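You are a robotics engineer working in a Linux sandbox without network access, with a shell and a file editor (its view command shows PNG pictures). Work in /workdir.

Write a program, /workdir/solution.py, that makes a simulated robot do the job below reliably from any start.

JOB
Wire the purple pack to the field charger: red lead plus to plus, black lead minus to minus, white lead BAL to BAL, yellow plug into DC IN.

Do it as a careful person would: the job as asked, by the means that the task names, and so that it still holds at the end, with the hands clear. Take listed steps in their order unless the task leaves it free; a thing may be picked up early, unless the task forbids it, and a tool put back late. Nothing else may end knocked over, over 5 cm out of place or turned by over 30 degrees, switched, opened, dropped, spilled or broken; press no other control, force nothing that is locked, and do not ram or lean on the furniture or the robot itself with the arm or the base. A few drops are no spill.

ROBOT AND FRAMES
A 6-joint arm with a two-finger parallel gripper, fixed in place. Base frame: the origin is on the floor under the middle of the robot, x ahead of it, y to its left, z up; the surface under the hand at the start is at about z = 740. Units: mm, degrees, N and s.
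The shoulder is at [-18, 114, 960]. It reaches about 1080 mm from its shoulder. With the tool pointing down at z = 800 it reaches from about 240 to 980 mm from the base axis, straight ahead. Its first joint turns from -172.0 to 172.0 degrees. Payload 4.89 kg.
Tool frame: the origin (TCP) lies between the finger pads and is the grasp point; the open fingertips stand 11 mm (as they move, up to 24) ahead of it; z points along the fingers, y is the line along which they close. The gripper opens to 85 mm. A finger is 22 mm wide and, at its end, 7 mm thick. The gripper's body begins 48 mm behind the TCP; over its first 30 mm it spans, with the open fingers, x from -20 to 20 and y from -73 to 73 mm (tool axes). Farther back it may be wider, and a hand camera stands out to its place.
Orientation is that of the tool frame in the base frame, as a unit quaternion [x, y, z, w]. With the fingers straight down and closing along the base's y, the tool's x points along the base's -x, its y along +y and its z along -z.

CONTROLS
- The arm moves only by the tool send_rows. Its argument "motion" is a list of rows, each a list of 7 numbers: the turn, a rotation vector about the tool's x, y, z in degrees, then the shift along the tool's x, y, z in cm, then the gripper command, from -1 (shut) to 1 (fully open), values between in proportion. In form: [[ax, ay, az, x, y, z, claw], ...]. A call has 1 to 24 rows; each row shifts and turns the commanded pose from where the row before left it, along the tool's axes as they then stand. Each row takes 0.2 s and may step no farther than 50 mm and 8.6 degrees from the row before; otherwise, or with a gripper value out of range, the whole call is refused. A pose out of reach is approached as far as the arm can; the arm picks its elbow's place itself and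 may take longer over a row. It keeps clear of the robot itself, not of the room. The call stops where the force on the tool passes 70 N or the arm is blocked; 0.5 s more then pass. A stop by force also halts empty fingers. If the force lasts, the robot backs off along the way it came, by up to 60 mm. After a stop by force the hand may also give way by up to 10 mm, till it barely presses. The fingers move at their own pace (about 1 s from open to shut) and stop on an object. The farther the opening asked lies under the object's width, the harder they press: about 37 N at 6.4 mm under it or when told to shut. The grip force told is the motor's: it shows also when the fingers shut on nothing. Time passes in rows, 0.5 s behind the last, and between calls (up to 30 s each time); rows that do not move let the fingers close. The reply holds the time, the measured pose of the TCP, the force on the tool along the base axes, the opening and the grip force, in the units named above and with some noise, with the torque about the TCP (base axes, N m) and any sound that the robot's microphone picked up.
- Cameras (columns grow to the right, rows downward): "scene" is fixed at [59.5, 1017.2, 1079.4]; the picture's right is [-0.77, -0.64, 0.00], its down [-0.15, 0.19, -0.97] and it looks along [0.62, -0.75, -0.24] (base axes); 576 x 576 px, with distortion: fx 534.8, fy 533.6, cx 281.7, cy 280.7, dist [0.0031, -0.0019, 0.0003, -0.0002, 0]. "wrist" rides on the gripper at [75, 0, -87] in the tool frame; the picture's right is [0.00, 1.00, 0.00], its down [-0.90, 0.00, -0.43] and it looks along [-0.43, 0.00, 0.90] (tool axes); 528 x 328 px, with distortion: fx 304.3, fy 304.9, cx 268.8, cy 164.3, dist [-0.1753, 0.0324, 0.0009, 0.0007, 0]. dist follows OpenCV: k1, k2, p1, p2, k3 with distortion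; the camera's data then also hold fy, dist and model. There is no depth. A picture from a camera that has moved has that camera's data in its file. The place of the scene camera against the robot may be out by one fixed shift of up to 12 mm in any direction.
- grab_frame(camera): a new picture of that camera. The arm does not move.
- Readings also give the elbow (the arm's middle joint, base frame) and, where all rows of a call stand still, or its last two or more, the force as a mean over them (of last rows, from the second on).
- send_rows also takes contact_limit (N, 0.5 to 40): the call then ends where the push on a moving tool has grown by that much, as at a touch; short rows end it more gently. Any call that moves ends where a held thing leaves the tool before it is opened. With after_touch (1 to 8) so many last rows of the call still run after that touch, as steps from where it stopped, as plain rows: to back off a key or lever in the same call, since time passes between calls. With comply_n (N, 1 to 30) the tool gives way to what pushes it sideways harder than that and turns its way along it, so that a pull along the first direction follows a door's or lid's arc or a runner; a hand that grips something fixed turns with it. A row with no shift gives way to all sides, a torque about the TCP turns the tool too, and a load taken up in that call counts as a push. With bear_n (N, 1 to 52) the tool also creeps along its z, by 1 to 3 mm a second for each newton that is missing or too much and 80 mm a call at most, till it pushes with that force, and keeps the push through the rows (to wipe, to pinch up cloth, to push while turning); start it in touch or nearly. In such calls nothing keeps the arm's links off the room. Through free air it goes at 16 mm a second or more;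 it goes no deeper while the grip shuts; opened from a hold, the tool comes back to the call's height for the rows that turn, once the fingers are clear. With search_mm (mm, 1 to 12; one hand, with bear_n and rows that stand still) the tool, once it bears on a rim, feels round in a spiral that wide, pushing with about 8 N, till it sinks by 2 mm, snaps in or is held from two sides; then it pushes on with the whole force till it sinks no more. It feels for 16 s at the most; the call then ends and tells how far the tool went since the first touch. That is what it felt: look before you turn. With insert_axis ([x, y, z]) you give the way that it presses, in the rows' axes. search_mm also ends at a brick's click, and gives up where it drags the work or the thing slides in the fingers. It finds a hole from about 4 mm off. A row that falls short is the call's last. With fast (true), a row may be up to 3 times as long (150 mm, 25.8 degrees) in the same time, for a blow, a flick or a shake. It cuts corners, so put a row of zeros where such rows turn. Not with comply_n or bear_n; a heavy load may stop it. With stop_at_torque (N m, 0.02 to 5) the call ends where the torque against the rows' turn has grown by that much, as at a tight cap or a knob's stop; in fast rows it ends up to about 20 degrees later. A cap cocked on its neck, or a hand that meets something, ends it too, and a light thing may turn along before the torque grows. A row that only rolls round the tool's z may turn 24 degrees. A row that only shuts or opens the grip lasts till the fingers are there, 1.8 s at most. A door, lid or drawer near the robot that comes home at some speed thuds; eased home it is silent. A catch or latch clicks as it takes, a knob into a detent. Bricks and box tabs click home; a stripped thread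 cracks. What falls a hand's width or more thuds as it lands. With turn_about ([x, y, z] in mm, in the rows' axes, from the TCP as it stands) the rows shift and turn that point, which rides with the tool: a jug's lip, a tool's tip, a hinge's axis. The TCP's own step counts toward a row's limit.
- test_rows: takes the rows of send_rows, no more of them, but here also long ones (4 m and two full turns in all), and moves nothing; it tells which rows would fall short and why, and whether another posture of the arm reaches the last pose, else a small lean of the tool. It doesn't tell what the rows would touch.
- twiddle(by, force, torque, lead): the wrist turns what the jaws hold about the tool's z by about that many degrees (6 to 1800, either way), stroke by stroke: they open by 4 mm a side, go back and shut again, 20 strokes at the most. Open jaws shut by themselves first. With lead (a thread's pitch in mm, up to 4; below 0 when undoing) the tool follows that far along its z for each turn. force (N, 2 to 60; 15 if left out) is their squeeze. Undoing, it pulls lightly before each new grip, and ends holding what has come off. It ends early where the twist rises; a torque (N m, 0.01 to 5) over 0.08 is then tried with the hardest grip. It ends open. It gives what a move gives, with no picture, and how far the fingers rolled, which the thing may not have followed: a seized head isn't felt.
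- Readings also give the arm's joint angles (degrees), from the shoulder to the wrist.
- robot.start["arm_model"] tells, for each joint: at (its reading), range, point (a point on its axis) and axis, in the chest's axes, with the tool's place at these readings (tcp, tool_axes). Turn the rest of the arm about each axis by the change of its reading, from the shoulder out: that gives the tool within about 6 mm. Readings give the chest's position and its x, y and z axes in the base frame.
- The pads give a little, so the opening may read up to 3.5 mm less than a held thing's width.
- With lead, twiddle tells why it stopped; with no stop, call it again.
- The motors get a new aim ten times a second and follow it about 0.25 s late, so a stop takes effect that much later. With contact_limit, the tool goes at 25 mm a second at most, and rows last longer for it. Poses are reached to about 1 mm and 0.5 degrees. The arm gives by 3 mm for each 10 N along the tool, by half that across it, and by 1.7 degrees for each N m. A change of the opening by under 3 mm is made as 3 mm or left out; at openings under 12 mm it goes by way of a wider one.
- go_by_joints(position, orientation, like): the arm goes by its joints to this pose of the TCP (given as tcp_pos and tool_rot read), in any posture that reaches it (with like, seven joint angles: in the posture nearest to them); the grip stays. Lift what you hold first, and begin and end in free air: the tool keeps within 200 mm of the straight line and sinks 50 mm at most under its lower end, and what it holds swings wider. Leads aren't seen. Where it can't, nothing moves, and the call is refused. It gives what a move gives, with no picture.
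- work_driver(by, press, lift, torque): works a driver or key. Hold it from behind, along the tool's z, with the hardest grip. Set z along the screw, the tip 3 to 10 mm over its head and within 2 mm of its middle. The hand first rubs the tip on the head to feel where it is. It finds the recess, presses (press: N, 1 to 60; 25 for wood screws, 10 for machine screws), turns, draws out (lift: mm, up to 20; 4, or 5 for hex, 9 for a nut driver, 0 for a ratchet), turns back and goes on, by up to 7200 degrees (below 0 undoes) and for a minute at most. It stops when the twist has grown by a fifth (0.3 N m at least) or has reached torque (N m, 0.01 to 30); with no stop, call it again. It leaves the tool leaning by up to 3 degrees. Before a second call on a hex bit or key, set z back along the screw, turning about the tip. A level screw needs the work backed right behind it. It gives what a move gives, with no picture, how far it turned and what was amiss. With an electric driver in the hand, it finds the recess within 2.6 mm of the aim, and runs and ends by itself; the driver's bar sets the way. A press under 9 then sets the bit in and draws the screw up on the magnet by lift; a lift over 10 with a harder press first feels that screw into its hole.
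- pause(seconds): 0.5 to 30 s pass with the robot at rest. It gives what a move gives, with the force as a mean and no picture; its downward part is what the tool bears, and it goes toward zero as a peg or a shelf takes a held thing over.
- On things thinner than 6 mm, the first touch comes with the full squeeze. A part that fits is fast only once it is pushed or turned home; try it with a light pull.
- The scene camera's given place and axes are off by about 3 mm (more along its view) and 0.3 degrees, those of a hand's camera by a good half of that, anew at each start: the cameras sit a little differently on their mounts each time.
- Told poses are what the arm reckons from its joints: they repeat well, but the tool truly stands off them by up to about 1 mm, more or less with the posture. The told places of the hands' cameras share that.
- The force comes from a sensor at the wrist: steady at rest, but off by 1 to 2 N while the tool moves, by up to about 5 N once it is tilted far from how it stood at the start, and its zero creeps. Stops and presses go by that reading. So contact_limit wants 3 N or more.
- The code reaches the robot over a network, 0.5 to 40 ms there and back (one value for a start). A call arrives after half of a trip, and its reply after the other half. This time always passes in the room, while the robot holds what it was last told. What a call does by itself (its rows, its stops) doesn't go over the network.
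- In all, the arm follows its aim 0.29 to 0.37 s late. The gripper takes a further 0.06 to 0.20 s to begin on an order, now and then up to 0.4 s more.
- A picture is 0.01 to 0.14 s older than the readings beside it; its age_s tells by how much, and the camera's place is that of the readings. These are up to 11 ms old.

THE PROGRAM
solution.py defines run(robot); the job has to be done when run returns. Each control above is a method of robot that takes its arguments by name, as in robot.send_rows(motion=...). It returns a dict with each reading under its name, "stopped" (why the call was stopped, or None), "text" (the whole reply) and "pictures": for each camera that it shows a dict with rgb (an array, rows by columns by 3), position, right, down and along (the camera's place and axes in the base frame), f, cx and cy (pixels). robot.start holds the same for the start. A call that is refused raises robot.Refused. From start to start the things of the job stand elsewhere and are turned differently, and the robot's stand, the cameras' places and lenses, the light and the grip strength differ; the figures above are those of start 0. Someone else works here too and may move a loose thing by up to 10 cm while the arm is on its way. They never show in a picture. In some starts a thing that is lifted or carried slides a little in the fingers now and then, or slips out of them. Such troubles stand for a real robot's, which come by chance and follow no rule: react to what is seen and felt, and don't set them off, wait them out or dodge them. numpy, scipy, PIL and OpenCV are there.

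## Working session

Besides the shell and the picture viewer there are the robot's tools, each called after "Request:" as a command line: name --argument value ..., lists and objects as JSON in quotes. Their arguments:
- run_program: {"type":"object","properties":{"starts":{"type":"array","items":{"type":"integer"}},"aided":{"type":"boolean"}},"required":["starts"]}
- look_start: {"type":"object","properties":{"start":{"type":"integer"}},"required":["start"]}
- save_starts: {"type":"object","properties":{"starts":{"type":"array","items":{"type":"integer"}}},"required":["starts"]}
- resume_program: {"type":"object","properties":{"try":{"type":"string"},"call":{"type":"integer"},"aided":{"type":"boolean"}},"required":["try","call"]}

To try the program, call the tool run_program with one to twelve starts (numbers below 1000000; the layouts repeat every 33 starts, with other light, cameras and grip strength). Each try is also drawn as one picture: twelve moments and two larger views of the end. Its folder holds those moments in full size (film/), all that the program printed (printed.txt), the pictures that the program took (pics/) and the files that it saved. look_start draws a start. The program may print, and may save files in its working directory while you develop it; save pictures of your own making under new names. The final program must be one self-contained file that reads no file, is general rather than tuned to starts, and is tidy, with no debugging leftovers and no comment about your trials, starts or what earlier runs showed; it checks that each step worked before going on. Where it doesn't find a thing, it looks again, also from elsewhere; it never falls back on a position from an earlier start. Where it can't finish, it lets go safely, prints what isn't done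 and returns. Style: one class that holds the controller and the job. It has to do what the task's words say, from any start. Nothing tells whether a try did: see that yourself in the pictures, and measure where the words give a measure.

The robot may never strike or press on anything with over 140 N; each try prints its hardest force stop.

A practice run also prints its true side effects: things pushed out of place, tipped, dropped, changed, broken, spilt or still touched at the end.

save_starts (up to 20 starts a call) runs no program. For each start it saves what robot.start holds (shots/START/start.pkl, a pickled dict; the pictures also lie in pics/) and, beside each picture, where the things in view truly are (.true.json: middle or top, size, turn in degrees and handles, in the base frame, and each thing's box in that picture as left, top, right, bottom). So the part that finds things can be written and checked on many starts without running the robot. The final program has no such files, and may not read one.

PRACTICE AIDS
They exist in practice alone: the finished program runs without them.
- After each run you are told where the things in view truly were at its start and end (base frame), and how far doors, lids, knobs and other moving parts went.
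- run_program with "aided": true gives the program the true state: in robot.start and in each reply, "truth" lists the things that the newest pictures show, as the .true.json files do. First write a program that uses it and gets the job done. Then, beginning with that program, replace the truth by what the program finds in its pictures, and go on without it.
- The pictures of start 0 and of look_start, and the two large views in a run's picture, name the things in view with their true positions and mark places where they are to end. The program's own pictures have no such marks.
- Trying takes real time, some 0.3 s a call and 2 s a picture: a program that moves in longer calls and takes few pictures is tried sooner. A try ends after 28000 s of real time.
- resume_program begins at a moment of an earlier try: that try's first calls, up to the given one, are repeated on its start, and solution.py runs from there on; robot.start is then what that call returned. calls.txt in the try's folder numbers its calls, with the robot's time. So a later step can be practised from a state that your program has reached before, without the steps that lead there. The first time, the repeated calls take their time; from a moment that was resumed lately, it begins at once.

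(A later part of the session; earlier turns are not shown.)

```bash
cd /workdir && wc -l dev/src.py && cat dev/mk.sh && cat dev/wrap.py && sed -n 1,330p dev/src.py
```

```text
848 dev/src.py
#!/bin/bash
# builds the development solution.py: source + optional experiment + tracing wrapper
cd /workdir
{ cat dev/src.py
echo "
_SHOW='measure_device loose_plugs approach pick fetch insert lay_down wire pinch_cord drag check_hold reseat check_socket'.split()
_QUIET='rise push rock feel_for_hole carry reach_down relax settle find_devices'.split()
_MAIN=lambda w:w.run()"
[ -n "$1" ] && cat $1
cat dev/wrap.py; } > solution.py
python3 -c "import ast;ast.parse(open('solution.py').read())"


# ================= development wrapper =================
import pickle as _pk, traceback as _tb, time as _tm
_LOG=[]; _STACK=[]; _TRUTH=[None]
def _f(x):
    if isinstance(x,dict):
        return 'pic' if 'rgb' in x else '{'+' '.join(f'{k}:{_f(v)}' for k,v in x.items())+'}'
    if isinstance(x,np.ndarray):
        if x.shape==(3,) and _W and len(_W[0].devices)==2 and x[2]>700: x=_W[0].local(x)
        return '<'+','.join(f'{v:.0f}' for v in x.ravel()[:3])+'>'
    if isinstance(x,(list,tuple)): return '('+' '.join(_f(v) for v in x[:3] if not (isinstance(v,dict) and 'rgb' in v))+')'
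    if isinstance(x,(float,np.floating)): return f'{x:.2f}' if abs(x)<3 else f'{x:.1f}'
    return str(x)
import sys; _OUT=sys.stdout
_W=[]; _N=[0]
class _Robot:
    def __init__(s,r): s.r=r; s.start=r.start; s.Refused=r.Refused
    def __getattr__(s,k): return getattr(s.r,k)
    def send_rows(s,**kw):
        r=s.r.send_rows(**kw); _N[0]+=1
        h=[x for x in r['text'].split('\n') if x.startswith('heard')]
        if r['stopped'] or h or (_STACK and _STACK[-1] in ('push','rock','feel_for_hole')):
            w=_W[0]; p=np.array(r['tcp_pos']); p=w.local(p) if len(w.devices)==2 else p
            print('  '*len(_STACK)+f'#{_N[0]}',_STACK[-1] if _STACK else '',np.round(p,1).tolist(),'F',np.round(r['force']).astype(int).tolist(),'w',r['gripper_width'],(r['stopped'] or '')[:45],*h)
        return r
    def grab_frame(s,**kw):
        r=s.r.grab_frame(**kw); _N[0]+=1; _TRUTH[0]=r.get('truth')
        _LOG.append(('/'.join(_STACK[-2:]),{**_W[0].state,**r})); return r
def _trace(name,show=True):
    fn=getattr(Wiring,name)
    def w(self,*a,**k):
        _STACK.append(name); n0=_N[0]
        try: out=fn(self,*a,**k)
        finally: _STACK.pop()
        if show and not (name=='check_socket' and out[0]<0.3):
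            extra=''
            if name=='approach' and out and _TRUTH[0]:
                T=[t for t in _TRUTH[0] if t['name']==a[0]+' plug']
                if T:
                    t=min(T,key=lambda t:np.linalg.norm(t['centre']-out[1])); yy=t['yaw']+90
                    yy+=180*(abs(wrap(out[2]-yy))>90 and t['tilt']>90)
                    e=frame(yy)@(out[1]-np.array(t['centre']))-[22-(36+PLUGS[a[0]]['pin'])/2,0,0]
                    extra=f'err {e[0]:.1f} {e[1]:.1f} {wrap(out[2]-yy):.0f} z{t["centre"][2]:.0f} tilt{t["tilt"]}'
            if name=='approach' and out:
                sp=out[1]-GRIP_BACK*frame(out[2])[0]; extra+=f' clutter {clutter(out[3],sp,out[2],PLUGS[a[0]]["half"]+3.2,jaw_gap(a[0])/2+8):.2f}'
            if name in('pick','fetch'): extra=f'w {self.state["gripper_width"]}'
            if name=='measure_device': extra=f'{np.round(self.devices[a[0]][0][:2],1).tolist()} {self.devices[a[0]][1]:.2f} side {np.median(self.camera_sides):.2f}' if a[0] in self.devices else ''
            if name=='pick': extra+=f' back {a[2]}'
            args=' '.join(_f(x) for x in a if isinstance(x,str))
            print('  '*len(_STACK)+f'#{n0}-{_N[0]} p{len(_LOG)-1} t{self.state["time_s"]:.0f} {name} {args} -> {_f(out)} {extra}')
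        return out
    setattr(Wiring,name,w)
for _n in _SHOW:
    if hasattr(Wiring,_n): _trace(_n)
for _n in _QUIET:
    if hasattr(Wiring,_n): _trace(_n,False)
_carry=Wiring.carry
def _carry2(self,*a):
    ok=_carry(self,*a); _STACK.append('pre'); self.look(); _STACK.pop()
    T=[t for t in (_TRUTH[0] or []) if t['name']==a[0]+' plug']
    if T:
        t=min(T,key=lambda t:np.linalg.norm(t['centre']-self.position+[0,0,19])); e=frame(self.yaw)@(t['centre']-self.position)+[22-(36+PLUGS[a[0]]['pin'])/2-GRIP_BACK,0,19]
        if not ok or np.abs(e).max()>2.4 or abs(t['tilt']-90)>3: print('  INHAND',ok,a[0],np.round(e,1),t['tilt'],'w',self.state['gripper_width'])
    return ok
Wiring.carry=_carry2
def run(robot):
    import sys; sys.stdout=_o=open('trace.txt','w',buffering=1)
    w=Wiring(_Robot(robot)); _W[:]=[w]; _LOG.clear(); _N[0]=0
    try: _MAIN(w)
    except Exception: _tb.print_exc(file=__import__('sys').stdout)
    finally:
        _pk.dump(_LOG,open('log.pkl','wb')); sys.stdout=_OUT; _o.close()
        print(f'seated {len(w.seated)}/7 pics {len(_LOG)}', *[f'{k.strip()}={n}' for k in ('fetch [a-z]',' lay_down [a-z]',' reseat [a-z]','rock','feel_for','Traceback','left the','INHAND','approach .* None','pick .* None','fetch .* False') for n in [len(__import__('re').findall(k,open('trace.txt').read()))] if n])
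"""Wires the purple pack to the field charger: red, black and white lead, then the yellow plug.

Everything is found with the wrist camera. Each plug is gripped from above by its body, pushed
into its socket till it snaps, and then checked in a picture. A plug that lies under other cords
is first drawn into the open by its own cord.
"""
import cv2
import numpy as np
from scipy.spatial.transform import Rotation

BENCH_Z = 740.0
UP = np.array([0.0, 0.0, 1.0])
MAT_RGB = np.array([74.0, 112.0, 92.0])

# A device's frame has its origin on the bench under the middle of the socket face, x into the
# device and y to the left. A coloured label lies on its top, straight above each socket.
DEVICES = {
    "pack": dict(body="purple", top=51.0, sockets=dict(white=-42.0, black=0.0, red=42.0)),
    "charger": dict(body="blue", top=60.0, sockets=dict(white=-60.0, black=-20.0, red=20.0, yellow=60.0)),
}
LABEL_X, LABEL_HALF, SOCKET_Z = 13.2, (10.0, 17.0), 32.0

# A plug's frame has its origin in the middle of the body and x towards the pin. The plugs are
# listed in the order of the job. half and flat are the half widths of the body and of its top,
# lit is the height at which its outline shows best.
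PLUGS = {
    "red": dict(pin=14.0, half=7.0, flat=3.5, lit=0.0),
    "black": dict(pin=14.0, half=7.0, flat=3.5, lit=0.0),
    "white": dict(pin=7.0, half=8.5, flat=8.5, lit=6.0),
    "yellow": dict(pin=9.0, half=7.0, flat=3.5, lit=0.0),
}
BODY_HALF, BOOT_END, PLUG_RADIUS, CORD_RADIUS, CORD_LENGTH = 14.0, 22.0, 6.0, 2.0, 310.0
LOOP_DEPTH = 165.0  # a lead plugged in at both ends hangs within this distance of the faces

# Heights of the TCP over the bench, and its place behind the middle of a held plug.
GRIP_Z, CARRY_Z, HOVER_Z, GRIP_BACK = 25.0, 78.0, 90.0, 3.5
ATTEMPTS = 10  # rounds of looking and handling for one lead
CORD_GAP = 22.0  # the opening with which a cord is straddled
GIVE = 0.2  # mm by which hand and arm give for each newton across the tool


# ---------------------------------------------------------------- geometry

def wrap(angle):
    return (angle + 180.0) % 360.0 - 180.0


def frame(yaw):
    """Rows: the ahead, left and up directions of a level frame turned by yaw."""
    c, s = np.cos(np.radians(yaw)), np.sin(np.radians(yaw))
    return np.array([[c, s, 0.0], [-s, c, 0.0], [0.0, 0.0, 1.0]])


def bearing(vector):
    return float(np.degrees(np.arctan2(vector[1], vector[0])))


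def at_height(point, height):
    return np.array([point[0], point[1], BENCH_Z + height])


def tool_rotation(yaw, tilt=0.0):
    """Fingers down and closing across the heading yaw; tilt swings their tips ahead."""
    return Rotation.from_euler("ZY", [yaw, 180.0 - tilt], degrees=True)


def grid(xs, ys, zs=0.0):
    return np.stack(np.meshgrid(xs, ys, zs, indexing="ij"), -1).reshape(-1, 3).astype(float)


def ramp(value, low, high):
    return np.clip((value - low) / (high - low), 0.0, 1.0)


# ---------------------------------------------------------------- pictures

def colour_layers(rgb):
    """How much each pixel looks like each colour of the job, after balancing on the green mat."""
    img = cv2.GaussianBlur(rgb.astype(np.float32), (0, 0), 0.7)
    r, g, b = cv2.split(img)
    mat = (g > 1.2 * r) & (g > 1.03 * b) & (g > 40)
    if mat.sum() > 3000:
        img *= (MAT_RGB / np.percentile(img[mat], 60, axis=0)).astype(np.float32)
    r, g, b = cv2.split(img)
    top, low = img.max(2), img.min(2)
    amber = (np.minimum(r, g) - b) / (top + 15)
    layers = {
        "red": ramp((r - np.maximum(g, b)) / (r + 15), 0.15, 0.40) * ramp(amber, 0.30, 0.18),
        "yellow": ramp(amber, 0.28, 0.44) * ramp(r / (g + 1), 0.85, 1.0) * ramp(top, 50, 90),
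        "gold": ramp(amber, 0.15, 0.35) * ramp(r / (g + 1), 0.80, 1.05),
        "white": ramp(low, 85, 130) * ramp((top - low) / (top + 1), 0.32, 0.22) * ramp(r / (g + 1), 0.82, 0.92),
        "purple": ramp((np.minimum(r, b) - g) / (b + 15), 0.02, 0.12) * ramp(b / (r + 1), 0.95, 1.1),
        "blue": ramp((b - r) / (b + 15), 0.20, 0.35) * ramp(b / (g + 1), 1.0, 1.12),
    }
    grey = ramp((top - low) / (top + 25), 0.22, 0.10) * ramp(top, 125, 90)
    surround = cv2.morphologyEx(top, cv2.MORPH_CLOSE, np.ones((11, 11), np.uint8))
    dark_line = ramp(1 - top / (surround + 1), 0.25, 0.45) * ramp((r - b) / (top + 25), 0.22, 0.10)
    bright = np.max([layers["red"], layers["white"], layers["yellow"]], axis=0)
    layers["black"] = np.maximum(grey, dark_line) * (1 - cv2.dilate(bright, np.ones((5, 5), np.uint8)))
    layers["cords"] = np.maximum(bright, layers["black"])
    return layers


def outside_fingers(pic, opening):
    """One where the picture shows the scene, zero where the hand may be in the way."""
    rows, cols = np.indices(pic["rgb"].shape[:2])
    side = np.abs(cols - pic["cx"])
    if opening > 70:
        hand = (side > 90) & (rows > 199 + np.clip(side - 130, 0, 60))
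    else:
        hand = rows > 184 + np.clip(side - 55, 0, 60)
    return (~hand).astype(np.float32)


def camera_side(pic, opening):
    """The camera's place along the tool's y, from the column about which the fingers are symmetric."""
    shade = np.log(cv2.GaussianBlur(pic["rgb"].astype(np.float32).max(2), (0, 0), 1.0) + 20)
    slope = np.dstack([cv2.Sobel(shade, -1, 1, 0), cv2.Sobel(shade, -1, 0, 1)])
    slope /= np.linalg.norm(slope, axis=2, keepdims=True) + 0.3
    rows, out = np.indices((95, 55), np.float32)
    rows, out = rows + 205, out + np.float32(1.15 * opening)

    def symmetry(column):
        left, right = (cv2.remap(slope, np.float32(column) + way * out, rows, cv2.INTER_LINEAR) for way in (-1, 1))
        return (left * right * [-1, 1]).sum()

    finger_distance = 122.0
    return (pic["cx"] - max(pic["cx"] + np.arange(-12, 12.1, 0.25), key=symmetry)) * finger_distance / pic["f"]


def project(pic, points):
    """Pixel columns and rows of points of the base frame."""
    q = (points - pic["position"]) @ pic["axes"].T
    depth = np.maximum(q[..., 2], 1.0)
    x, y = np.clip(q[..., 0] / depth, -1.6, 1.6), np.clip(q[..., 1] / depth, -1.6, 1.6)
    k1, k2, p1, p2, k3 = pic["dist"]
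    rr = x * x + y * y
    gain = 1 + rr * (k1 + rr * (k2 + rr * k3))
    u = pic["cx"] + pic["f"] * (x * gain + 2 * p1 * x * y + p2 * (rr + 2 * x * x))
    v = pic["cy"] + pic["fy"] * (y * gain + p1 * (rr + 2 * y * y) + 2 * p2 * x * y)
    return u.astype(np.float32), v.astype(np.float32)


def unproject(pic, pixels, height):
    """The points at a height over the bench that pixels (any shape by 2) show."""
    lens = np.array([[pic["f"], 0, pic["cx"]], [0, pic["fy"], pic["cy"]], [0, 0, 1]])
    flat = cv2.undistortPoints(np.reshape(pixels, (-1, 1, 2)).astype(float), lens, pic["dist"]).reshape(-1, 2)
    rays = np.column_stack([flat, np.ones(len(flat))]) @ pic["axes"]
    points = pic["position"] + rays * (BENCH_Z + height - pic["position"][2]) / np.minimum(rays[:, 2:], -1e-3)
    return points.reshape(*np.shape(pixels)[:-1], 3)


def sample(pic, layer, points):
    """A layer's values at points (any shape by 3); zero outside the picture."""
    u, v = project(pic, np.reshape(points, (-1, 3)))
    spare = -len(u) % 1024
    u, v = (np.pad(w, (0, spare)).reshape(-1, 1024) for w in (u, v))
    values = cv2.remap(pic["layers"][layer], u, v, cv2.INTER_LINEAR).ravel()
    return values[:len(values) - spare].reshape(np.shape(points)[:-1])


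def pixel_size(pic, point):
    return np.linalg.norm(point - pic["position"]) / pic["f"]


def blobs(layer, size, count):
    """Pixels at the strongest patches of a layer that are about size pixels wide or more."""
    heat = cv2.GaussianBlur(layer, (0, 0), size / 3)
    found = []
    for _ in range(count):
        _, peak, _, place = cv2.minMaxLoc(heat)
        if peak < 0.3:
            break
        found.append(place)
        cv2.circle(heat, place, int(1.5 * size), 0.0, -1)
    return found


# ---------------------------------------------------------------- fitting models to pictures
# A model maps a yaw to a list of (layer, points, weight). Its score at a pose sums each weight
# times the mean of that layer at the points. A fit is (score, centre, yaw).

def best_fit(pic, model, centre, yaws, reach, step):
    steps = np.arange(-reach, reach + step / 2, step)
    best = (-np.inf, centre, 0.0)
    for yaw in yaws:
        axes = frame(yaw)
        places = centre + grid(steps, steps) @ axes
        score = sum(weight * sample(pic, layer, places[:, None] + points @ axes).mean(1)
                    for layer, points, weight in model(yaw))
        i = int(np.argmax(score))
        if score[i] > best[0]:
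            best = (float(score[i]), places[i], float(wrap(yaw)))
    return best


def refine_fit(pic, model, fit, step, turn):
    for scale in (1.0, 0.5, 0.25, 0.125):
        fit = best_fit(pic, model, fit[1], fit[2] + scale * turn * np.arange(-2, 3), 2 * scale * step, scale * step)
    return fit


def device_model(name, margin):
    """The label borders and the body colour on a device's top."""
    device = DEVICES[name]
    (hx, hy), z = LABEL_HALF, device["top"]
    labels = {c: y for c, y in device["sockets"].items() if c != "black"}

    def border(y, out):
        return np.vstack([grid([-hx - out, hx + out], np.linspace(-12, 12, 5)),
                          grid(np.linspace(-5, 5, 5), [-hy - out, hy + out])]) + [LABEL_X, y, z]

    parts = [(device["body"], grid([26.5], np.linspace(-60, 60, 9), [z]), 0.3)]
    for colour, y in labels.items():
        parts += [(colour, border(y, -margin), 0.7 / len(labels)), (colour, border(y, margin), -0.7 / len(labels))]
    return lambda yaw: parts


def find_device(pic, name):
    """The best fit of a device anywhere in the picture; its sockets face the robot, more or less."""
    device, fits = DEVICES[name], []
    for pixel in blobs(pic["layers"][device["body"]], 18, 3):
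        centre = at_height(unproject(pic, pixel, device["top"]), 0.0)
        fits.append(best_fit(pic, device_model(name, 4.0), centre, bearing(centre) + np.arange(-85, 86, 5), 100, 4))
    if not fits:
        return 0.0, None, None
    fit = refine_fit(pic, device_model(name, 2.0), max(fits, key=lambda f: f[0]), 1.5, 1.5)
    _, centre, yaw = refine_fit(pic, device_model(name, pixel_size(pic, fit[1])), fit, 0.7, 0.5)
    return fit[0], centre, yaw


def plug_model(pic, colour, centre, seated=False):
    """A plug's outline as this camera sees it near that place; of a seated plug, the rear only."""
    plug = PLUGS[colour]
    sight = centre - pic["position"]
    margin = max(0.8, 1.3 * pixel_size(pic, centre))
    ends = np.array([-1.0] if seated else [-1.0, 1.0])
    sides = np.linspace(-11, 2 if seated else 11, 7)
    shoulders = np.array([-1, 1]) * (plug["half"] + 5.0) / 2
    tip = BODY_HALF + plug["pin"]

    def model(yaw):
        along, across, _ = np.abs(frame(yaw) @ sight / sight[2])
        outer_half = max(plug["half"], plug["flat"] + PLUG_RADIUS * across) + margin
        outer_end = BODY_HALF + PLUG_RADIUS * along * plug["flat"] / plug["half"] + margin + 0.5
        parts = [(colour, grid(sides, np.array([-1, 0, 1]) * (plug["half"] - margin), plug["lit"]), 0.55),
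                 (colour, grid(sides, [-outer_half, outer_half]), -0.45),
                 (colour, grid(ends * (BODY_HALF - margin), shoulders, plug["lit"]), 0.25),
                 (colour, grid(ends * outer_end, shoulders), -0.25),
                 (colour, grid(np.linspace(-34, -18, 6), [0]), 0.2),
                 (colour, grid(np.linspace(-30, -20, 3), [-6.5, 6.5]), -0.15)]
        if not seated:
            parts.append((colour, grid(tip + np.linspace(3, 9, 3), [-2, 0, 2]), -0.2))
        if not seated and colour == "white":
            parts += [(colour, grid([tip - margin], [-3, 0, 3], 2.0), 0.15), (colour, grid([tip + 3 * along + margin], [-3, 0, 3]), -0.15)]
        if not seated and colour in ("red", "black"):
            pin = np.linspace(outer_end + 2, tip - 2, 4)
            parts += [("gold", grid(pin, [0]), 0.25), ("gold", grid(pin, [-5, 5]), -0.2)]
        return parts

    return model


def find_plugs(pic, colour, allowed):
    """Fits of plugs lying on the bench, best first; allowed tells which points may hold one."""
    layer = pic["layers"][colour]
    pixels = np.dstack(np.indices(layer.shape)[::-1])
    layer = layer * allowed(unproject(pic, pixels, PLUG_RADIUS))
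    fits = []
    for pixel in blobs(layer, 13 * pic["f"] / (pic["position"][2] - BENCH_Z), 14):
        centre = unproject(pic, pixel, PLUG_RADIUS)
        model = plug_model(pic, colour, centre)
        fit = best_fit(pic, model, centre, np.arange(0, 360, 10), 9.0, 1.5)
        if fit[0] > 0.3:
            fits.append(refine_fit(pic, model, fit, 1.0, 3.0))
    return distinct([fit for fit in fits if allowed(fit[1])])


def distinct(fits):
    """The fits, best first, without the weaker of two at one place."""
    kept = []
    for fit in sorted(fits, key=lambda f: -f[0]):
        if all(np.linalg.norm(fit[1] - other[1]) > 18 for other in kept):
            kept.append(fit)
    return kept


def cord_model(colour):
    """A short straight piece of cord."""
    line = np.linspace(-10, 10, 9)
    parts = [(colour, grid(line, [-0.8, 0.8]), 1.0), (colour, grid(line, [-4.5, -3.2, 3.2, 4.5]), -1.0)]
    return lambda yaw: parts


def trace_cord(pic, colour, point, yaw, step=5.0):
    """Follows a cord on the bench from a point; lists (length so far, point, yaw)."""
    point, path = at_height(point, CORD_RADIUS), []
    turns, ahead = np.arange(-24, 25, 3), np.arange(4, 22, 2)
    for length in np.arange(step, CORD_LENGTH, step):
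        ways = np.array([frame(yaw + turn)[0] for turn in turns])
        hits = sample(pic, colour, point + ways[:, None] * ahead[:, None]).mean(1) - 0.002 * np.abs(turns)
        i = int(np.argmax(hits))
        if hits[i] < 0.15:
            break
        point, yaw = point + step * ways[i], yaw + turns[i]
        path.append((length, point, yaw))
    return path


def clutter(pic, centre, yaw, inner, outer):
    """The share of the worse finger's landing place that cords or plugs take up."""
    places = (at_height(centre, 4.0) + grid(np.arange(-14, 13, 2), way * np.arange(inner, outer, 1.5)) @ frame(yaw)
              for way in (-1, 1))
    return max(float((sample(pic, "cords", points) > 0.5).mean()) for points in places)


def jaw_gap(colour):
    """The opening with which a plug is straddled."""
    return 2 * PLUGS[colour]["half"] + 10.0


class Wiring:
    """Holds the controller and the job."""

    def __init__(self, robot):
        self.robot = robot
        self.state = robot.start
        self.yaw = bearing(-self.rotation.apply([1, 0, 0]))
        self.claw = 1.0
        self.camera_sides = []
```

```bash
cd /workdir && sed -n 330,848p dev/src.py
```

```text
        self.camera_sides = []
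        self.devices = {}  # name: (origin, yaw)
        self.seated = set()  # (colour, device)
        self.ajar = {}  # (colour, device): how far a plug stands out of its socket
        self.snapped = False
        self.snags = dict.fromkeys(PLUGS, 0)  # how often a lead would not be drawn out
        self.doubted = []  # places where a close look showed no plug

    # ------------------------------------------------------------ arm and gripper

    @property
    def position(self):
        return np.array(self.state["tcp_pos"], float)

    @property
    def rotation(self):
        return Rotation.from_quat(self.state["tool_rot"])

    @property
    def force(self):
        return np.array(self.state["force"], float)

    def send(self, rows, **options):
        """Runs rows of turn and shift with the present grip; tells whether they ran to their end."""
        for first in range(0, len(rows), 24):
            motion = [[*map(float, row), self.claw] for row in rows[first:first + 24]]
            self.state = self.robot.send_rows(motion=motion, **options)
            self.snapped |= any(line.startswith("heard") and "snap" in line for line in self.state["text"].splitlines())
            if self.state["stopped"]:
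                return False
        return True

    def move(self, target, yaw=None, tilt=0.0, step=40.0, **options):
        """Takes the TCP straight to a pose, turning the way that the wrist's range allows."""
        start, turn = self.position, self.rotation
        facing = bearing(target)
        first = self.yaw + wrap(bearing(turn.apply([0, 1, 0])) - 90 - self.yaw)
        self.yaw = first if yaw is None else facing + np.clip(wrap(yaw - facing), -170, 170)
        lean = (tool_rotation(first, tilt).inv() * turn).as_rotvec()
        swing = abs(self.yaw - first) + np.degrees(np.linalg.norm(lean))
        count = int(np.ceil(max(np.linalg.norm(target - start) / step, swing / 8.0, 1)))
        rows = []
        for part in np.arange(1, count + 1) / count:
            after = tool_rotation(first + part * (self.yaw - first), tilt) * Rotation.from_rotvec((1 - part) * lean)
            rows.append([*(turn.inv() * after).as_rotvec(degrees=True), *turn.inv().apply(target - start) / count / 10])
            turn = after
        return self.send(rows, **options)

    def settle(self, target, yaw):
        """Takes out what a move in free air left over."""
        for _ in range(2):
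            if np.linalg.norm(self.position - target) > 0.35:
                self.move(target, yaw, step=2.0, contact_limit=8)

    def shift(self, vector, step=2.0, **options):
        count = int(np.ceil(max(np.linalg.norm(vector) / step, 1)))
        return self.send([[0, 0, 0, *self.rotation.inv().apply(vector) / count / 10]] * count, **options)

    def grip(self, opening):
        self.claw = float(np.clip(opening / 42.5 - 1, -1, 1))
        self.send([[0] * 6])

    def rise(self, height=HOVER_Z):
        if self.position[2] < BENCH_Z + height - 3:
            self.move(at_height(self.position, height), step=20.0)

    def holds(self, colour):
        """Whether the jaws are as far apart as that plug is wide."""
        plug = PLUGS[colour]
        narrowest = 2 * (plug["half"] if plug["flat"] == plug["half"] else PLUG_RADIUS)
        return narrowest - 2.5 < self.state["gripper_width"] < 2 * plug["half"] + 1.8

    # ------------------------------------------------------------ looking

    def look(self):
        pic = dict(self.robot.grab_frame(camera="wrist")["pictures"]["wrist"])
        opening = self.state["gripper_width"]
        self.camera_sides.append(camera_side(pic, opening))
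        side = self.rotation.apply([0, 1, 0])
        told = np.array(pic["position"], float)
        pic["position"] = told + side * (np.median(self.camera_sides) - side @ (told - self.position))
        pic["axes"] = np.array([pic["right"], pic["down"], pic["along"]], float)
        pic["dist"] = np.array(pic["dist"], float)
        seen = outside_fingers(pic, opening)
        pic["layers"] = {name: layer * seen for name, layer in colour_layers(pic["rgb"]).items()}
        return pic

    def view(self, target, distance, yaw, tilt):
        """A picture with the hand wide open and the target a little above the picture's middle."""
        self.rise()
        self.claw = 1.0
        turn = tool_rotation(yaw, tilt)
        sight, mount = np.array([-0.33, 0.0, 0.944]), np.array([75.0, 0.0, -87.0])
        self.move(target - turn.apply(distance * sight + mount), yaw, tilt)
        self.send([[0] * 6] * (1 if self.state["gripper_width"] > 83 else 5))
        return self.look()

    def find_devices(self):
        """Sweeps the bench till pack and charger are both measured from close by."""
        self.rise(330.0)
        for reach in (820.0, 620.0):
            for azimuth in (25.0, -5.0, 50.0, 10.0, 38.0, -30.0, 75.0, -60.0):
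                pic = self.view(at_height(reach * frame(azimuth)[0], 0.0), 480.0, azimuth, -5.0)
                sightings = [(*find_device(pic, name), name) for name in DEVICES if name not in self.devices]
                for score, origin, yaw, name in sorted(sightings, key=lambda fit: -fit[0]):
                    if score > 0.5 and name not in self.devices and self.measure_device(name, origin, yaw):
                        self.look_beside(origin, yaw)
                if len(self.devices) == len(DEVICES):
                    return True
        return False

    def look_beside(self, origin, yaw):
        """Looks for a missing device on either side of one that was found."""
        for name in DEVICES:
            for side in (1, -1) if name == "charger" else (-1, 1):
                if name not in self.devices:
                    self.measure_device(name, origin + side * 195.0 * frame(yaw)[1], yaw)

    def measure_device(self, name, origin, yaw):
        """Measures a device and its sockets from above its face; tells whether it is there."""
        for _ in range(3):
            pic = self.view(at_height(origin, SOCKET_Z), 190.0, yaw, 18.0)
            score, found, found_yaw = find_device(pic, name)
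            if score < 0.5:
                break
            centred = np.linalg.norm(found - origin) < 20 and abs(wrap(found_yaw - yaw)) < 10
            origin, yaw = found, found_yaw
            if centred and score > 0.78:
                self.devices[name] = (origin, yaw)
                for colour in DEVICES[name]["sockets"]:
                    self.check_socket(pic, colour, name)
                return True
        return False

    def check_socket(self, pic, colour, name):
        """Notes whether a socket is empty, or holds its plug part way or fully."""
        yaw, key = self.devices[name][1], (colour, name)
        home = self.socket(colour, name) - BODY_HALF * frame(yaw)[0]
        model = plug_model(pic, colour, home, seated=True)
        fits = [best_fit(pic, model, home - gap * frame(yaw)[0], [yaw], 1.0, 0.5)
                for gap in np.arange(-1.0, PLUGS[colour]["pin"], 1.5)]
        score, centre, _ = max(fits, key=lambda fit: fit[0])
        gap = (home - centre) @ frame(yaw)[0]
        felt_home = key in self.seated
        present = score > (0.35 if felt_home else 0.5)
        self.seated.discard(key)
        self.ajar.pop(key, None)
        if present and gap < (5.0 if felt_home else 1.5):
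            self.seated.add(key)
        elif present:
            self.ajar[key] = gap
        return score, gap

    def inspect(self, name):
        """Looks at a device again, and for it if it is gone."""
        known = self.devices.pop(name)
        if not (self.measure_device(name, *known) or self.find_devices()):
            self.devices[name] = known

    # ------------------------------------------------------------ the bench in front of the devices

    @property
    def heading(self):
        return self.devices["charger"][1]

    def local(self, points):
        """Base-frame points in the bench frame: from the pack's face, x ahead and y to the left."""
        return (points - self.devices["pack"][0]) @ frame(self.heading).T

    def place(self, x, y, height=0.0):
        return self.devices["pack"][0] + np.array([x, y, height]) @ frame(self.heading)

    def socket(self, colour, name):
        origin, yaw = self.devices[name]
        return origin + np.array([0.0, DEVICES[name]["sockets"][colour], SOCKET_Z]) @ frame(yaw)

    def sockets(self, colour, seated):
        """The devices whose socket of that colour is taken, or free."""
        return [name for name, device in DEVICES.items()
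                if colour in device["sockets"] and ((colour, name) in self.seated) == seated]

    def span(self, colour):
        """The bench-frame y of a colour's sockets, from right to left."""
        return sorted(self.local(self.socket(colour, name))[1] for name in DEVICES if colour in DEVICES[name]["sockets"])

    def may_hold_plug(self, colour, points):
        x, y, _ = np.moveaxis(self.local(points), -1, 0)
        allowed = (x > -480) & (y > -250) & (y < 450) & (x < np.where(y < -95, 60, -12))
        for name in self.sockets(colour, True):
            allowed &= (x < -45) | (np.abs(y - self.local(self.socket(colour, name))[1]) > 22)
        return allowed

    def cramped(self, centre, yaw):
        """Whether a hand that takes something there would meet a device or a seated plug."""
        x, y, _ = self.local(centre + grid([-14, 14], [-50, 50]) @ frame(yaw)).T
        if np.any((x > -8) & (y > -90)):
            return True
        x, y, _ = self.local(centre + np.vstack([grid([-14, 14], [-26, 0, 26]), grid([-24, 30], [0])]) @ frame(yaw)).T
        return any(np.any((x > -50) & (np.abs(y - self.local(self.socket(*key))[1]) < 14)) for key in self.seated)

    def looped(self, colour, point):
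        """Whether a point lies where the loops of the leads before this one hang."""
        x, y, _ = self.local(point)
        spans = [self.span(other) for other in list(PLUGS)[:list(PLUGS).index(colour)]]
        return any(x > -LOOP_DEPTH and span[0] - 15 < y < span[-1] + 15 for span in spans)

    def hemmed_in(self, colour, centre, yaw):
        return self.looped(colour, centre) or self.cramped(centre, yaw)

    def loose_plugs(self, colour):
        """Looks over the bench, from more places if need be; gives plug fits, each with its picture."""
        wanted, found = len(self.sockets(colour, False)), []
        for x, y, distance in ((-110, 115, 400), (-240, 115, 340), (-70, -40, 280), (-70, 260, 280)):
            pic = self.view(self.place(x, y), distance, self.heading, -15.0)
            for score, centre, yaw in find_plugs(pic, colour, lambda points: self.may_hold_plug(colour, points)):
                doubts = sum(np.linalg.norm(centre - place) < 25 for place in self.doubted)
                found = distinct(found + [(score - 0.2 * doubts, centre, yaw, pic)])
            if sum(fit[0] > 0.72 for fit in found) >= wanted:
                break
        return [fit for fit in found if fit[0] > 0.55][:wanted] or found[:1]

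    # ------------------------------------------------------------ handling plugs and cords

    def approach(self, colour, centre, yaw):
        """Hovers over a plug till it shows where it is expected; gives its fit and the picture."""
        self.rise()
        self.claw = jaw_gap(colour) / 42.5 - 1
        for _ in range(3):
            self.move(at_height(centre + 10 * frame(yaw)[0], HOVER_Z), yaw)
            self.send([[0] * 6] * 2)
            pic = self.look()
            fits = find_plugs(pic, colour, lambda points: self.may_hold_plug(colour, points))
            fits = [fit for fit in fits if fit[0] > 0.5 and np.linalg.norm(fit[1] - centre) < 40]
            if not fits:
                break
            steady = np.linalg.norm(fits[0][1] - centre) < 10 and abs(wrap(fits[0][2] - yaw)) < 12
            _, centre, yaw = fits[0]
            if steady:
                return (*fits[0], pic)
        return None

    def grip_place(self, colour, fit):
        """How far behind a plug's middle the fingers find room, the usual place first; or None."""
        _, centre, yaw, pic = fit
        inner = PLUGS[colour]["half"] + 2.0 + 2.0 * pixel_size(pic, centre)
        for back in (GRIP_BACK, -2.0, -7.0, -12.0):
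            spot = centre - back * frame(yaw)[0]
            if not self.cramped(spot, yaw) and clutter(pic, spot, yaw, inner, jaw_gap(colour) / 2 + 8) < 0.06:
                return back
        return None

    def reach_down(self, spot, yaw):
        """Lowers the open fingers till their tips are just off the bench."""
        self.move(at_height(spot, GRIP_Z + 45), yaw, step=20.0)
        self.move(at_height(spot, GRIP_Z + 18), yaw, step=5.0, contact_limit=5)
        if not self.state["stopped"]:
            self.move(at_height(spot, GRIP_Z), yaw, step=2.0, contact_limit=4)
        return self.position[2] < BENCH_Z + GRIP_Z + 1.8

    def pick(self, colour, fit, back):
        """Grips a plug by its body; gives the TCP's height over the plug's axis, or None."""
        _, centre, yaw, _ = fit
        if self.reach_down(centre - back * frame(yaw)[0], yaw):
            self.grip(0.0)
            if self.holds(colour):
                return self.position[2] - BENCH_Z - PLUG_RADIUS
            on_edge = abs(self.state["gripper_width"] - 2 * PLUG_RADIUS) < 2.0
            self.grip(jaw_gap(colour))
            if on_edge:
                self.shift(11 * UP)
                self.shift(20 * frame(yaw)[1], contact_limit=4)  # tips a flat plug back onto its face
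        return None

    def carry(self, colour, target, yaw):
        """Takes the held plug over the cords to a target; tells whether it got there."""
        for point, turn, step in ((at_height(self.position, CARRY_Z), None, 4.0),
                                  (at_height(target, CARRY_Z), yaw, 5.0), (target, yaw, 4.0)):
            if not self.move(point, turn, step=step, contact_limit=7) or not self.holds(colour):
                return False
        return True

    def lay_down(self, colour, fit, height=CARRY_Z):
        """Puts a held plug on a bare piece of bench near where it lay, and lets go."""
        _, centre, yaw, pic = fit
        if self.state["gripper_width"] > 3:
            axes = frame(yaw)
            bed = grid(np.arange(-26, 30, 3), np.arange(-24, 25, 3)) @ axes

            def cost(spot):
                crowd = sum(sample(pic, other, spot + bed).mean() for other in PLUGS if other != colour)
                crossing = self.looped(colour, spot) != self.looped(colour, centre)
                return self.cramped(spot, yaw) + crossing + crowd + 2e-4 * np.linalg.norm(spot - centre - 20 * axes[0])

            spot = min(centre + grid(np.arange(-30, 41, 10), np.arange(-30, 31, 10)) @ axes, key=cost)
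            self.move(at_height(self.position, height), step=4.0, contact_limit=7)
            self.move(at_height(spot, height), yaw, step=5.0, contact_limit=7)
            self.move(at_height(self.position, GRIP_Z), step=3.0, contact_limit=4)
        self.grip(jaw_gap(colour))

    def pinch_cord(self, colour, point, yaw):
        """Takes the cord that lies at a point between the fingertips; tells whether it is held."""
        yaw = self.heading + wrap(2 * (yaw - self.heading)) / 2
        self.rise()
        self.claw = CORD_GAP / 42.5 - 1
        self.move(at_height(point + 55 * frame(yaw)[0], HOVER_Z), yaw)
        self.send([[0] * 6] * 2)
        score, point, yaw = best_fit(self.look(), cord_model(colour), point, yaw + np.arange(-30, 31, 6), 6.0, 1.0)
        if score > 0.5 and self.reach_down(point, yaw):
            self.grip(0.0)
            if 1.0 < self.state["gripper_width"] < 6.0:
                return True
            self.grip(CORD_GAP)
        return False

    def fetch(self, colour, fit, swerve=0):
        """Draws a lead back by its cord, so that a plug comes into the open; tells whether it came."""
        score, centre, yaw, pic = fit
        anchors = [self.socket(colour, name) - (BODY_HALF + BOOT_END) * frame(self.heading)[0]
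                   for name in self.sockets(colour, True)]
        loose = len(self.sockets(colour, False)) == 2
        looped = self.looped(colour, centre)
        path = trace_cord(pic, colour, centre - BOOT_END * frame(yaw)[0], yaw + 180)
        spots = [(length, point, way) for length, point, way in path
                 if 25 <= length <= CORD_LENGTH - 100 and not self.hemmed_in(colour, point, way)
                 and clutter(pic, point, way, 6.0, 20.0) < 0.04 and sample(pic, colour, point) > 0.4]
        if not spots:
            return False
        best_length = CORD_LENGTH / 2 if looped and loose else 35.0
        length, point, way = min(spots, key=lambda spot: abs(spot[0] - best_length))
        if not self.pinch_cord(colour, point, way):
            return False

        x, y, _ = self.local(self.position)
        back = np.clip(self.local(centre)[0] + LOOP_DEPTH + 45, 50, 170) if looped else 50.0
        middle = self.local(self.devices["charger"][0])[1] / 2
        aside = np.clip(middle - y, -0.5 * back, 0.5 * back) if looped and loose else swerve * 0.6 * back
        target = self.place(max(x - back, -400.0), y + aside)
        for anchor in anchors:
            out = at_height(target, 0.0) - at_height(anchor, 0.0)
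            slack = CORD_LENGTH - length - 35 if score > 0.65 else np.linalg.norm(point - anchor) + 25
            target = anchor + out * min(1.0, slack / np.linalg.norm(out))
        self.shift(3 * UP)
        came = self.move(at_height(target, GRIP_Z + 3), step=3.0, contact_limit=4)
        self.grip(CORD_GAP)
        return came

    def clear(self, colour):
        """Draws a lead out from where the loops of the leads before it hang; gives its plugs."""
        for last in (False, False, True):
            fits = self.loose_plugs(colour)
            inside = [fit for fit in fits if self.looped(colour, fit[1])]
            if last or not inside or self.snags[colour] > 1:
                break
            if not self.fetch(colour, max(inside, key=lambda fit: self.local(fit[1])[0])):
                self.snags[colour] += 1
        return fits

    # ------------------------------------------------------------ plugging in

    def push(self, ahead, distance):
        self.shift(distance * ahead, step=1.0, contact_limit=22)

    def rock(self):
        """Keeps pushing and pitches the plug up and down, which frees a cocked pin."""
        turns = [0, 0, 1, 1, 1, 0, -1, -1, -1, -1, -1, -1, 0, 1, 1, 1, 0]
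        self.send([[0, turn, 0, 0, 0, 0] for turn in turns], bear_n=20, insert_axis=[-1, 0, 0],
                  turn_about=[-30, 0, 18])

    def feel_for_hole(self):
        self.send([[0] * 6] * 3, bear_n=17, search_mm=6, insert_axis=[-1, 0, 0])

    def relax(self, rest):
        """Moves with the load on the tool till it is gone."""
        for _ in range(3):
            load = self.force - rest
            if np.linalg.norm(load) < 3.0:
                break
            self.shift(0.8 * GIVE * load)

    def drive_home(self, home, ahead, rest):
        """Pushes, and rocks if need be; tells whether the plug snapped in or is as deep as it goes."""
        if not self.snapped:
            self.push(ahead, (home - self.position) @ ahead + 6.0)
        if not self.snapped and (home - self.position) @ ahead < 12.0:
            self.rock()
        deep = (home - self.position) @ ahead < 1.0 and (rest - self.force) @ ahead > 10
        self.relax(rest)
        return self.snapped or deep

    def insert(self, colour, name, above):
        """Carries the held plug to its socket and pushes it home; tells whether it went in."""
        yaw = self.devices[name][1]
        ahead, pin = frame(yaw)[0], PLUGS[colour]["pin"]
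        home = self.socket(colour, name) - (BODY_HALF + GRIP_BACK) * ahead + above * UP
        ready = home - (pin + 4.0) * ahead
        if not self.carry(colour, ready - 8 * ahead, yaw):
            return False
        rest, self.snapped = self.force, False
        for feel in (False, True):
            self.move(ready, yaw, step=2.0, contact_limit=6)
            self.settle(ready, yaw)
            if feel:
                self.feel_for_hole()
            if self.drive_home(home, ahead, rest):
                self.seated.add((colour, name))
                return True
            if not self.shift(((ready - self.position) @ ahead - 4) * ahead, step=1.0, contact_limit=8):
                self.relax(rest)
                return True
            if not self.holds(colour):
                break
        return False

    def reseat(self, colour, name):
        """Grips a plug that stands out of its socket and pushes it home."""
        yaw = self.devices[name][1]
        ahead = frame(yaw)[0]
        home = self.socket(colour, name) - (BODY_HALF + GRIP_BACK) * ahead + (GRIP_Z - PLUG_RADIUS) * UP
        spot = home - self.ajar[colour, name] * ahead
        self.rise()
        self.claw = jaw_gap(colour) / 42.5 - 1
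        self.move(at_height(spot, HOVER_Z), yaw)
        if self.move(spot, yaw, step=2.0, contact_limit=4):
            rest, self.snapped = self.force, False
            self.grip(0.0)
            if self.holds(colour) and self.drive_home(home, ahead, rest):
                self.seated.add((colour, name))
            self.grip(jaw_gap(colour))
        self.inspect(name)

    def choose(self, colour, fits):
        """Orders the (plug, device) pairs so that the lead's two legs need not cross."""
        free = self.sockets(colour, False)
        if len(free) == 1:
            return [(fits[0], free[0])]
        inside = [(fit, "charger") for fit in fits if self.looped(colour, fit[1])]
        if len(inside) == 1:
            return inside
        free.sort(key=lambda name: self.local(self.socket(colour, name))[1])
        right_y, left_y = self.span(colour)
        if len(fits) == 1:
            return [(fits[0], free[int(self.local(fits[0][1])[1] > (right_y + left_y) / 2)])]
        left = frame(fits[0][2])[1] + frame(fits[1][2])[1] + 0.5 * frame(self.heading)[1]
        right_leg, left_leg = sorted(fits, key=lambda fit: fit[1] @ left)
        pairs = [(self.local(left_leg[1])[1] - right_y, right_leg, free[0]),
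                 (left_y - self.local(right_leg[1])[1], left_leg, free[1])]
        pairs.sort(key=lambda pair: -pair[0])
        return [pair[1:] for pair in pairs if pair is pairs[0] or pair[0] > 60]

    def plug_one(self, colour, swerve):
        """One round for a lead: plugs in an end, or else brings one to where it can be gripped."""
        fits = self.clear(colour)
        if not fits:
            return
        fit, name = min(self.choose(colour, fits), key=lambda pair: self.grip_place(colour, pair[0]) != GRIP_BACK)
        close = self.approach(colour, *fit[1:3])
        if close is None:
            self.doubted.append(fit[1])
            if fit[0] < 0.72 and self.hemmed_in(colour, *fit[1:3]):
                self.fetch(colour, fit, swerve)
            return
        back = self.grip_place(colour, close)
        above = None if back is None else self.pick(colour, close, back)
        if above is None:
            self.fetch(colour, (*close[:3], fit[3]), swerve)
        elif back != GRIP_BACK:
            self.lay_down(colour, close, GRIP_Z + 7)
        else:
            if self.insert(colour, name, above):
                self.grip(jaw_gap(colour))
            else:
                self.lay_down(colour, close)
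            self.inspect(name)

    def wire(self, colour):
        """Plugs in every end of one colour; tells whether all are home."""
        self.doubted.clear()
        for attempt in range(ATTEMPTS):
            free = self.sockets(colour, False)
            ajar = [name for name in free if (colour, name) in self.ajar]
            if ajar:
                self.reseat(colour, ajar[0])
            elif free:
                self.plug_one(colour, (0, 0, 1, -1)[attempt % 4])
        return not self.sockets(colour, False)

    def wire_all(self):
        for colour in PLUGS:
            if colour == "black" and self.sockets(colour, False):
                self.clear("white")  # it still slips out under the red loop, which black will weigh down
            if not self.wire(colour):
                return

    def withdraw(self):
        """Sets down whatever is still held and takes the hand clear."""
        if self.claw == -1.0:
            self.move(at_height(self.position, GRIP_Z), step=3.0, contact_limit=4)
            self.grip(CORD_GAP + 5)
        self.rise(220.0)

    def undone(self):
        return [f"the {colour} plug in the {name}" for colour in PLUGS for name in self.sockets(colour, False)]

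    def run(self):
        try:
            if not self.find_devices():
                print("The pack and the charger were not both found.")
            for _ in range(2):
                if len(self.devices) == len(DEVICES) and self.undone():
                    self.wire_all()
                    self.inspect("pack")
        except self.robot.Refused as refusal:
            print("A move was refused:", refusal)
        self.withdraw()
        print("Not done: " + ", ".join(self.undone()) + "." if self.undone() else "All seven plugs are home.")


def run(robot):
    Wiring(robot).run()
```

```bash
cd /workdir && ls runs | tail -20; cat dev/tr.sh; cat dev/pm.py; for s in 36 40 44 49 51 50; do echo == $s; grep -nE "INHAND|lay_down|feel_for|fetch .* False" runs/016_start$s/trace.txt | cut -c1-170; done
```

```text
014_start14
014_start2
014_start4
014_start8
015_start10
015_start14
015_start15
015_start2
015_start20
015_start25
016_start36
016_start38
016_start39
016_start40
016_start42
016_start44
016_start45
016_start49
016_start50
016_start51
#!/bin/bash
# compact trace: dev/tr.sh RUN [from] [to]
grep -v 'measure_device.*True\| wire ' runs/$1/trace.txt | grep -v 'check_socket.*(\(0.[7-9]\|1.\)[0-9]* \(-\|0\.\|1\.\)' | sed 's/stopped in row [0-9]*: the force on the tool chan/STOP/; s/^ *//' | cut -c1-170 | sed -n "${2:-1},${3:-60}p"
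# dev/pm.py scale ncols [crop x0,x1,y0,y1] run:idx,idx ...
import sys,pickle,cv2,numpy as np
sc=float(sys.argv[1]); nc=int(sys.argv[2]); a=sys.argv[3:]; crop=None
if a[0]=='crop': crop=list(map(int,a[1].split(','))); a=a[2:]
ims=[]
for spec in a:
    run,idx=spec.split(':'); L=pickle.load(open(f'runs/{run}/log.pkl','rb'))
    for i in (map(int,idx.split(',')) if idx[0].isdigit() else [k for k,(n,r) in enumerate(L) if n.endswith(idx)]):
        im=L[i][1]['pictures']['wrist']['rgb'][...,::-1]
        if crop: im=im[crop[2]:crop[3],crop[0]:crop[1]]
        im=cv2.resize(im,None,fx=sc,fy=sc,interpolation=cv2.INTER_CUBIC); cv2.putText(im,f'{run[9:]}/{i}',(3,im.shape[0]-6),0,.5,(0,255,255),1); ims.append(im)
while len(ims)%nc: ims.append(np.zeros_like(ims[0]))
cv2.imwrite('dev/m.png',np.vstack([np.hstack(ims[i:i+nc]) for i in range(0,len(ims),nc)]))
== 36
6:  INHAND True red [ 3.  -0.3  1.5] 91 w 13.2
29:  INHAND True black [ 3.  -0.3  0.4] 90 w 13.5
68:  INHAND True yellow [ 2.6  0.  -0.5] 90 w 13.5
== 40
15:    #49 lay_down [-135.0, -61.6, 26.4] F [0, 1, 0] w 13.2 stopped in row 3: the force on the tool chang
16:  #46-50 p8 t84 lay_down red -> None 
20:  INHAND True red [2.9 0.1 0.4] 88 w 13.6
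33:  INHAND True black [2.7 0.4 0.1] 90 w 13.6
43:  INHAND True black [4.4 0.3 0.2] 90 w 13.6
54:  INHAND True white [ 2.7  0.5 -0.3] 90 w 16.8
74:  INHAND True yellow [ 3.2  0.2 -1. ] 90 w 13.6
== 44
6:  INHAND True red [ 3.8 -0.1  0. ] 90 w 13.7
15:  INHAND True red [ 3.3  0.4 -0.4] 90 w 13.7
29:  INHAND True black [ 2.8 -0.5  0.8] 90 w 13.7
39:  INHAND True black [4.2 0.2 0.2] 90 w 13.7
== 49
14:    #49 lay_down [-99.9, 119.2, 26.9] F [0, 0, 1] w 13.7 stopped in row 3: the force on the tool chang
15:  #46-50 p8 t74 lay_down red -> None 
40:  INHAND True black [-1.9  0.   2.9] 91 w 12.0
42:      #159 feel_for_hole [-18.7, 175.8, 49.3] F [-2, 1, 0] w 12.0 stopped in row 3: it sank and bears again, or heard: snap
80:  INHAND True yellow [-2.4  0.6  0.2] 90 w 13.7
== 51
6:  INHAND True red [ 2.6 -0.1 -1.1] 90 w 13.6
14:  #43-47 p8 t79 lay_down red -> None 
18:  #58-62 p10 t102 lay_down red -> None 
53:  INHAND True white [ 3.   0.9 -0.6] 90 w 16.8
63:  INHAND True white [3.1 0.1 0.6] 90 w 16.8
== 50
24:  #83-83 p14 t136 fetch black -> False w 84.8
```

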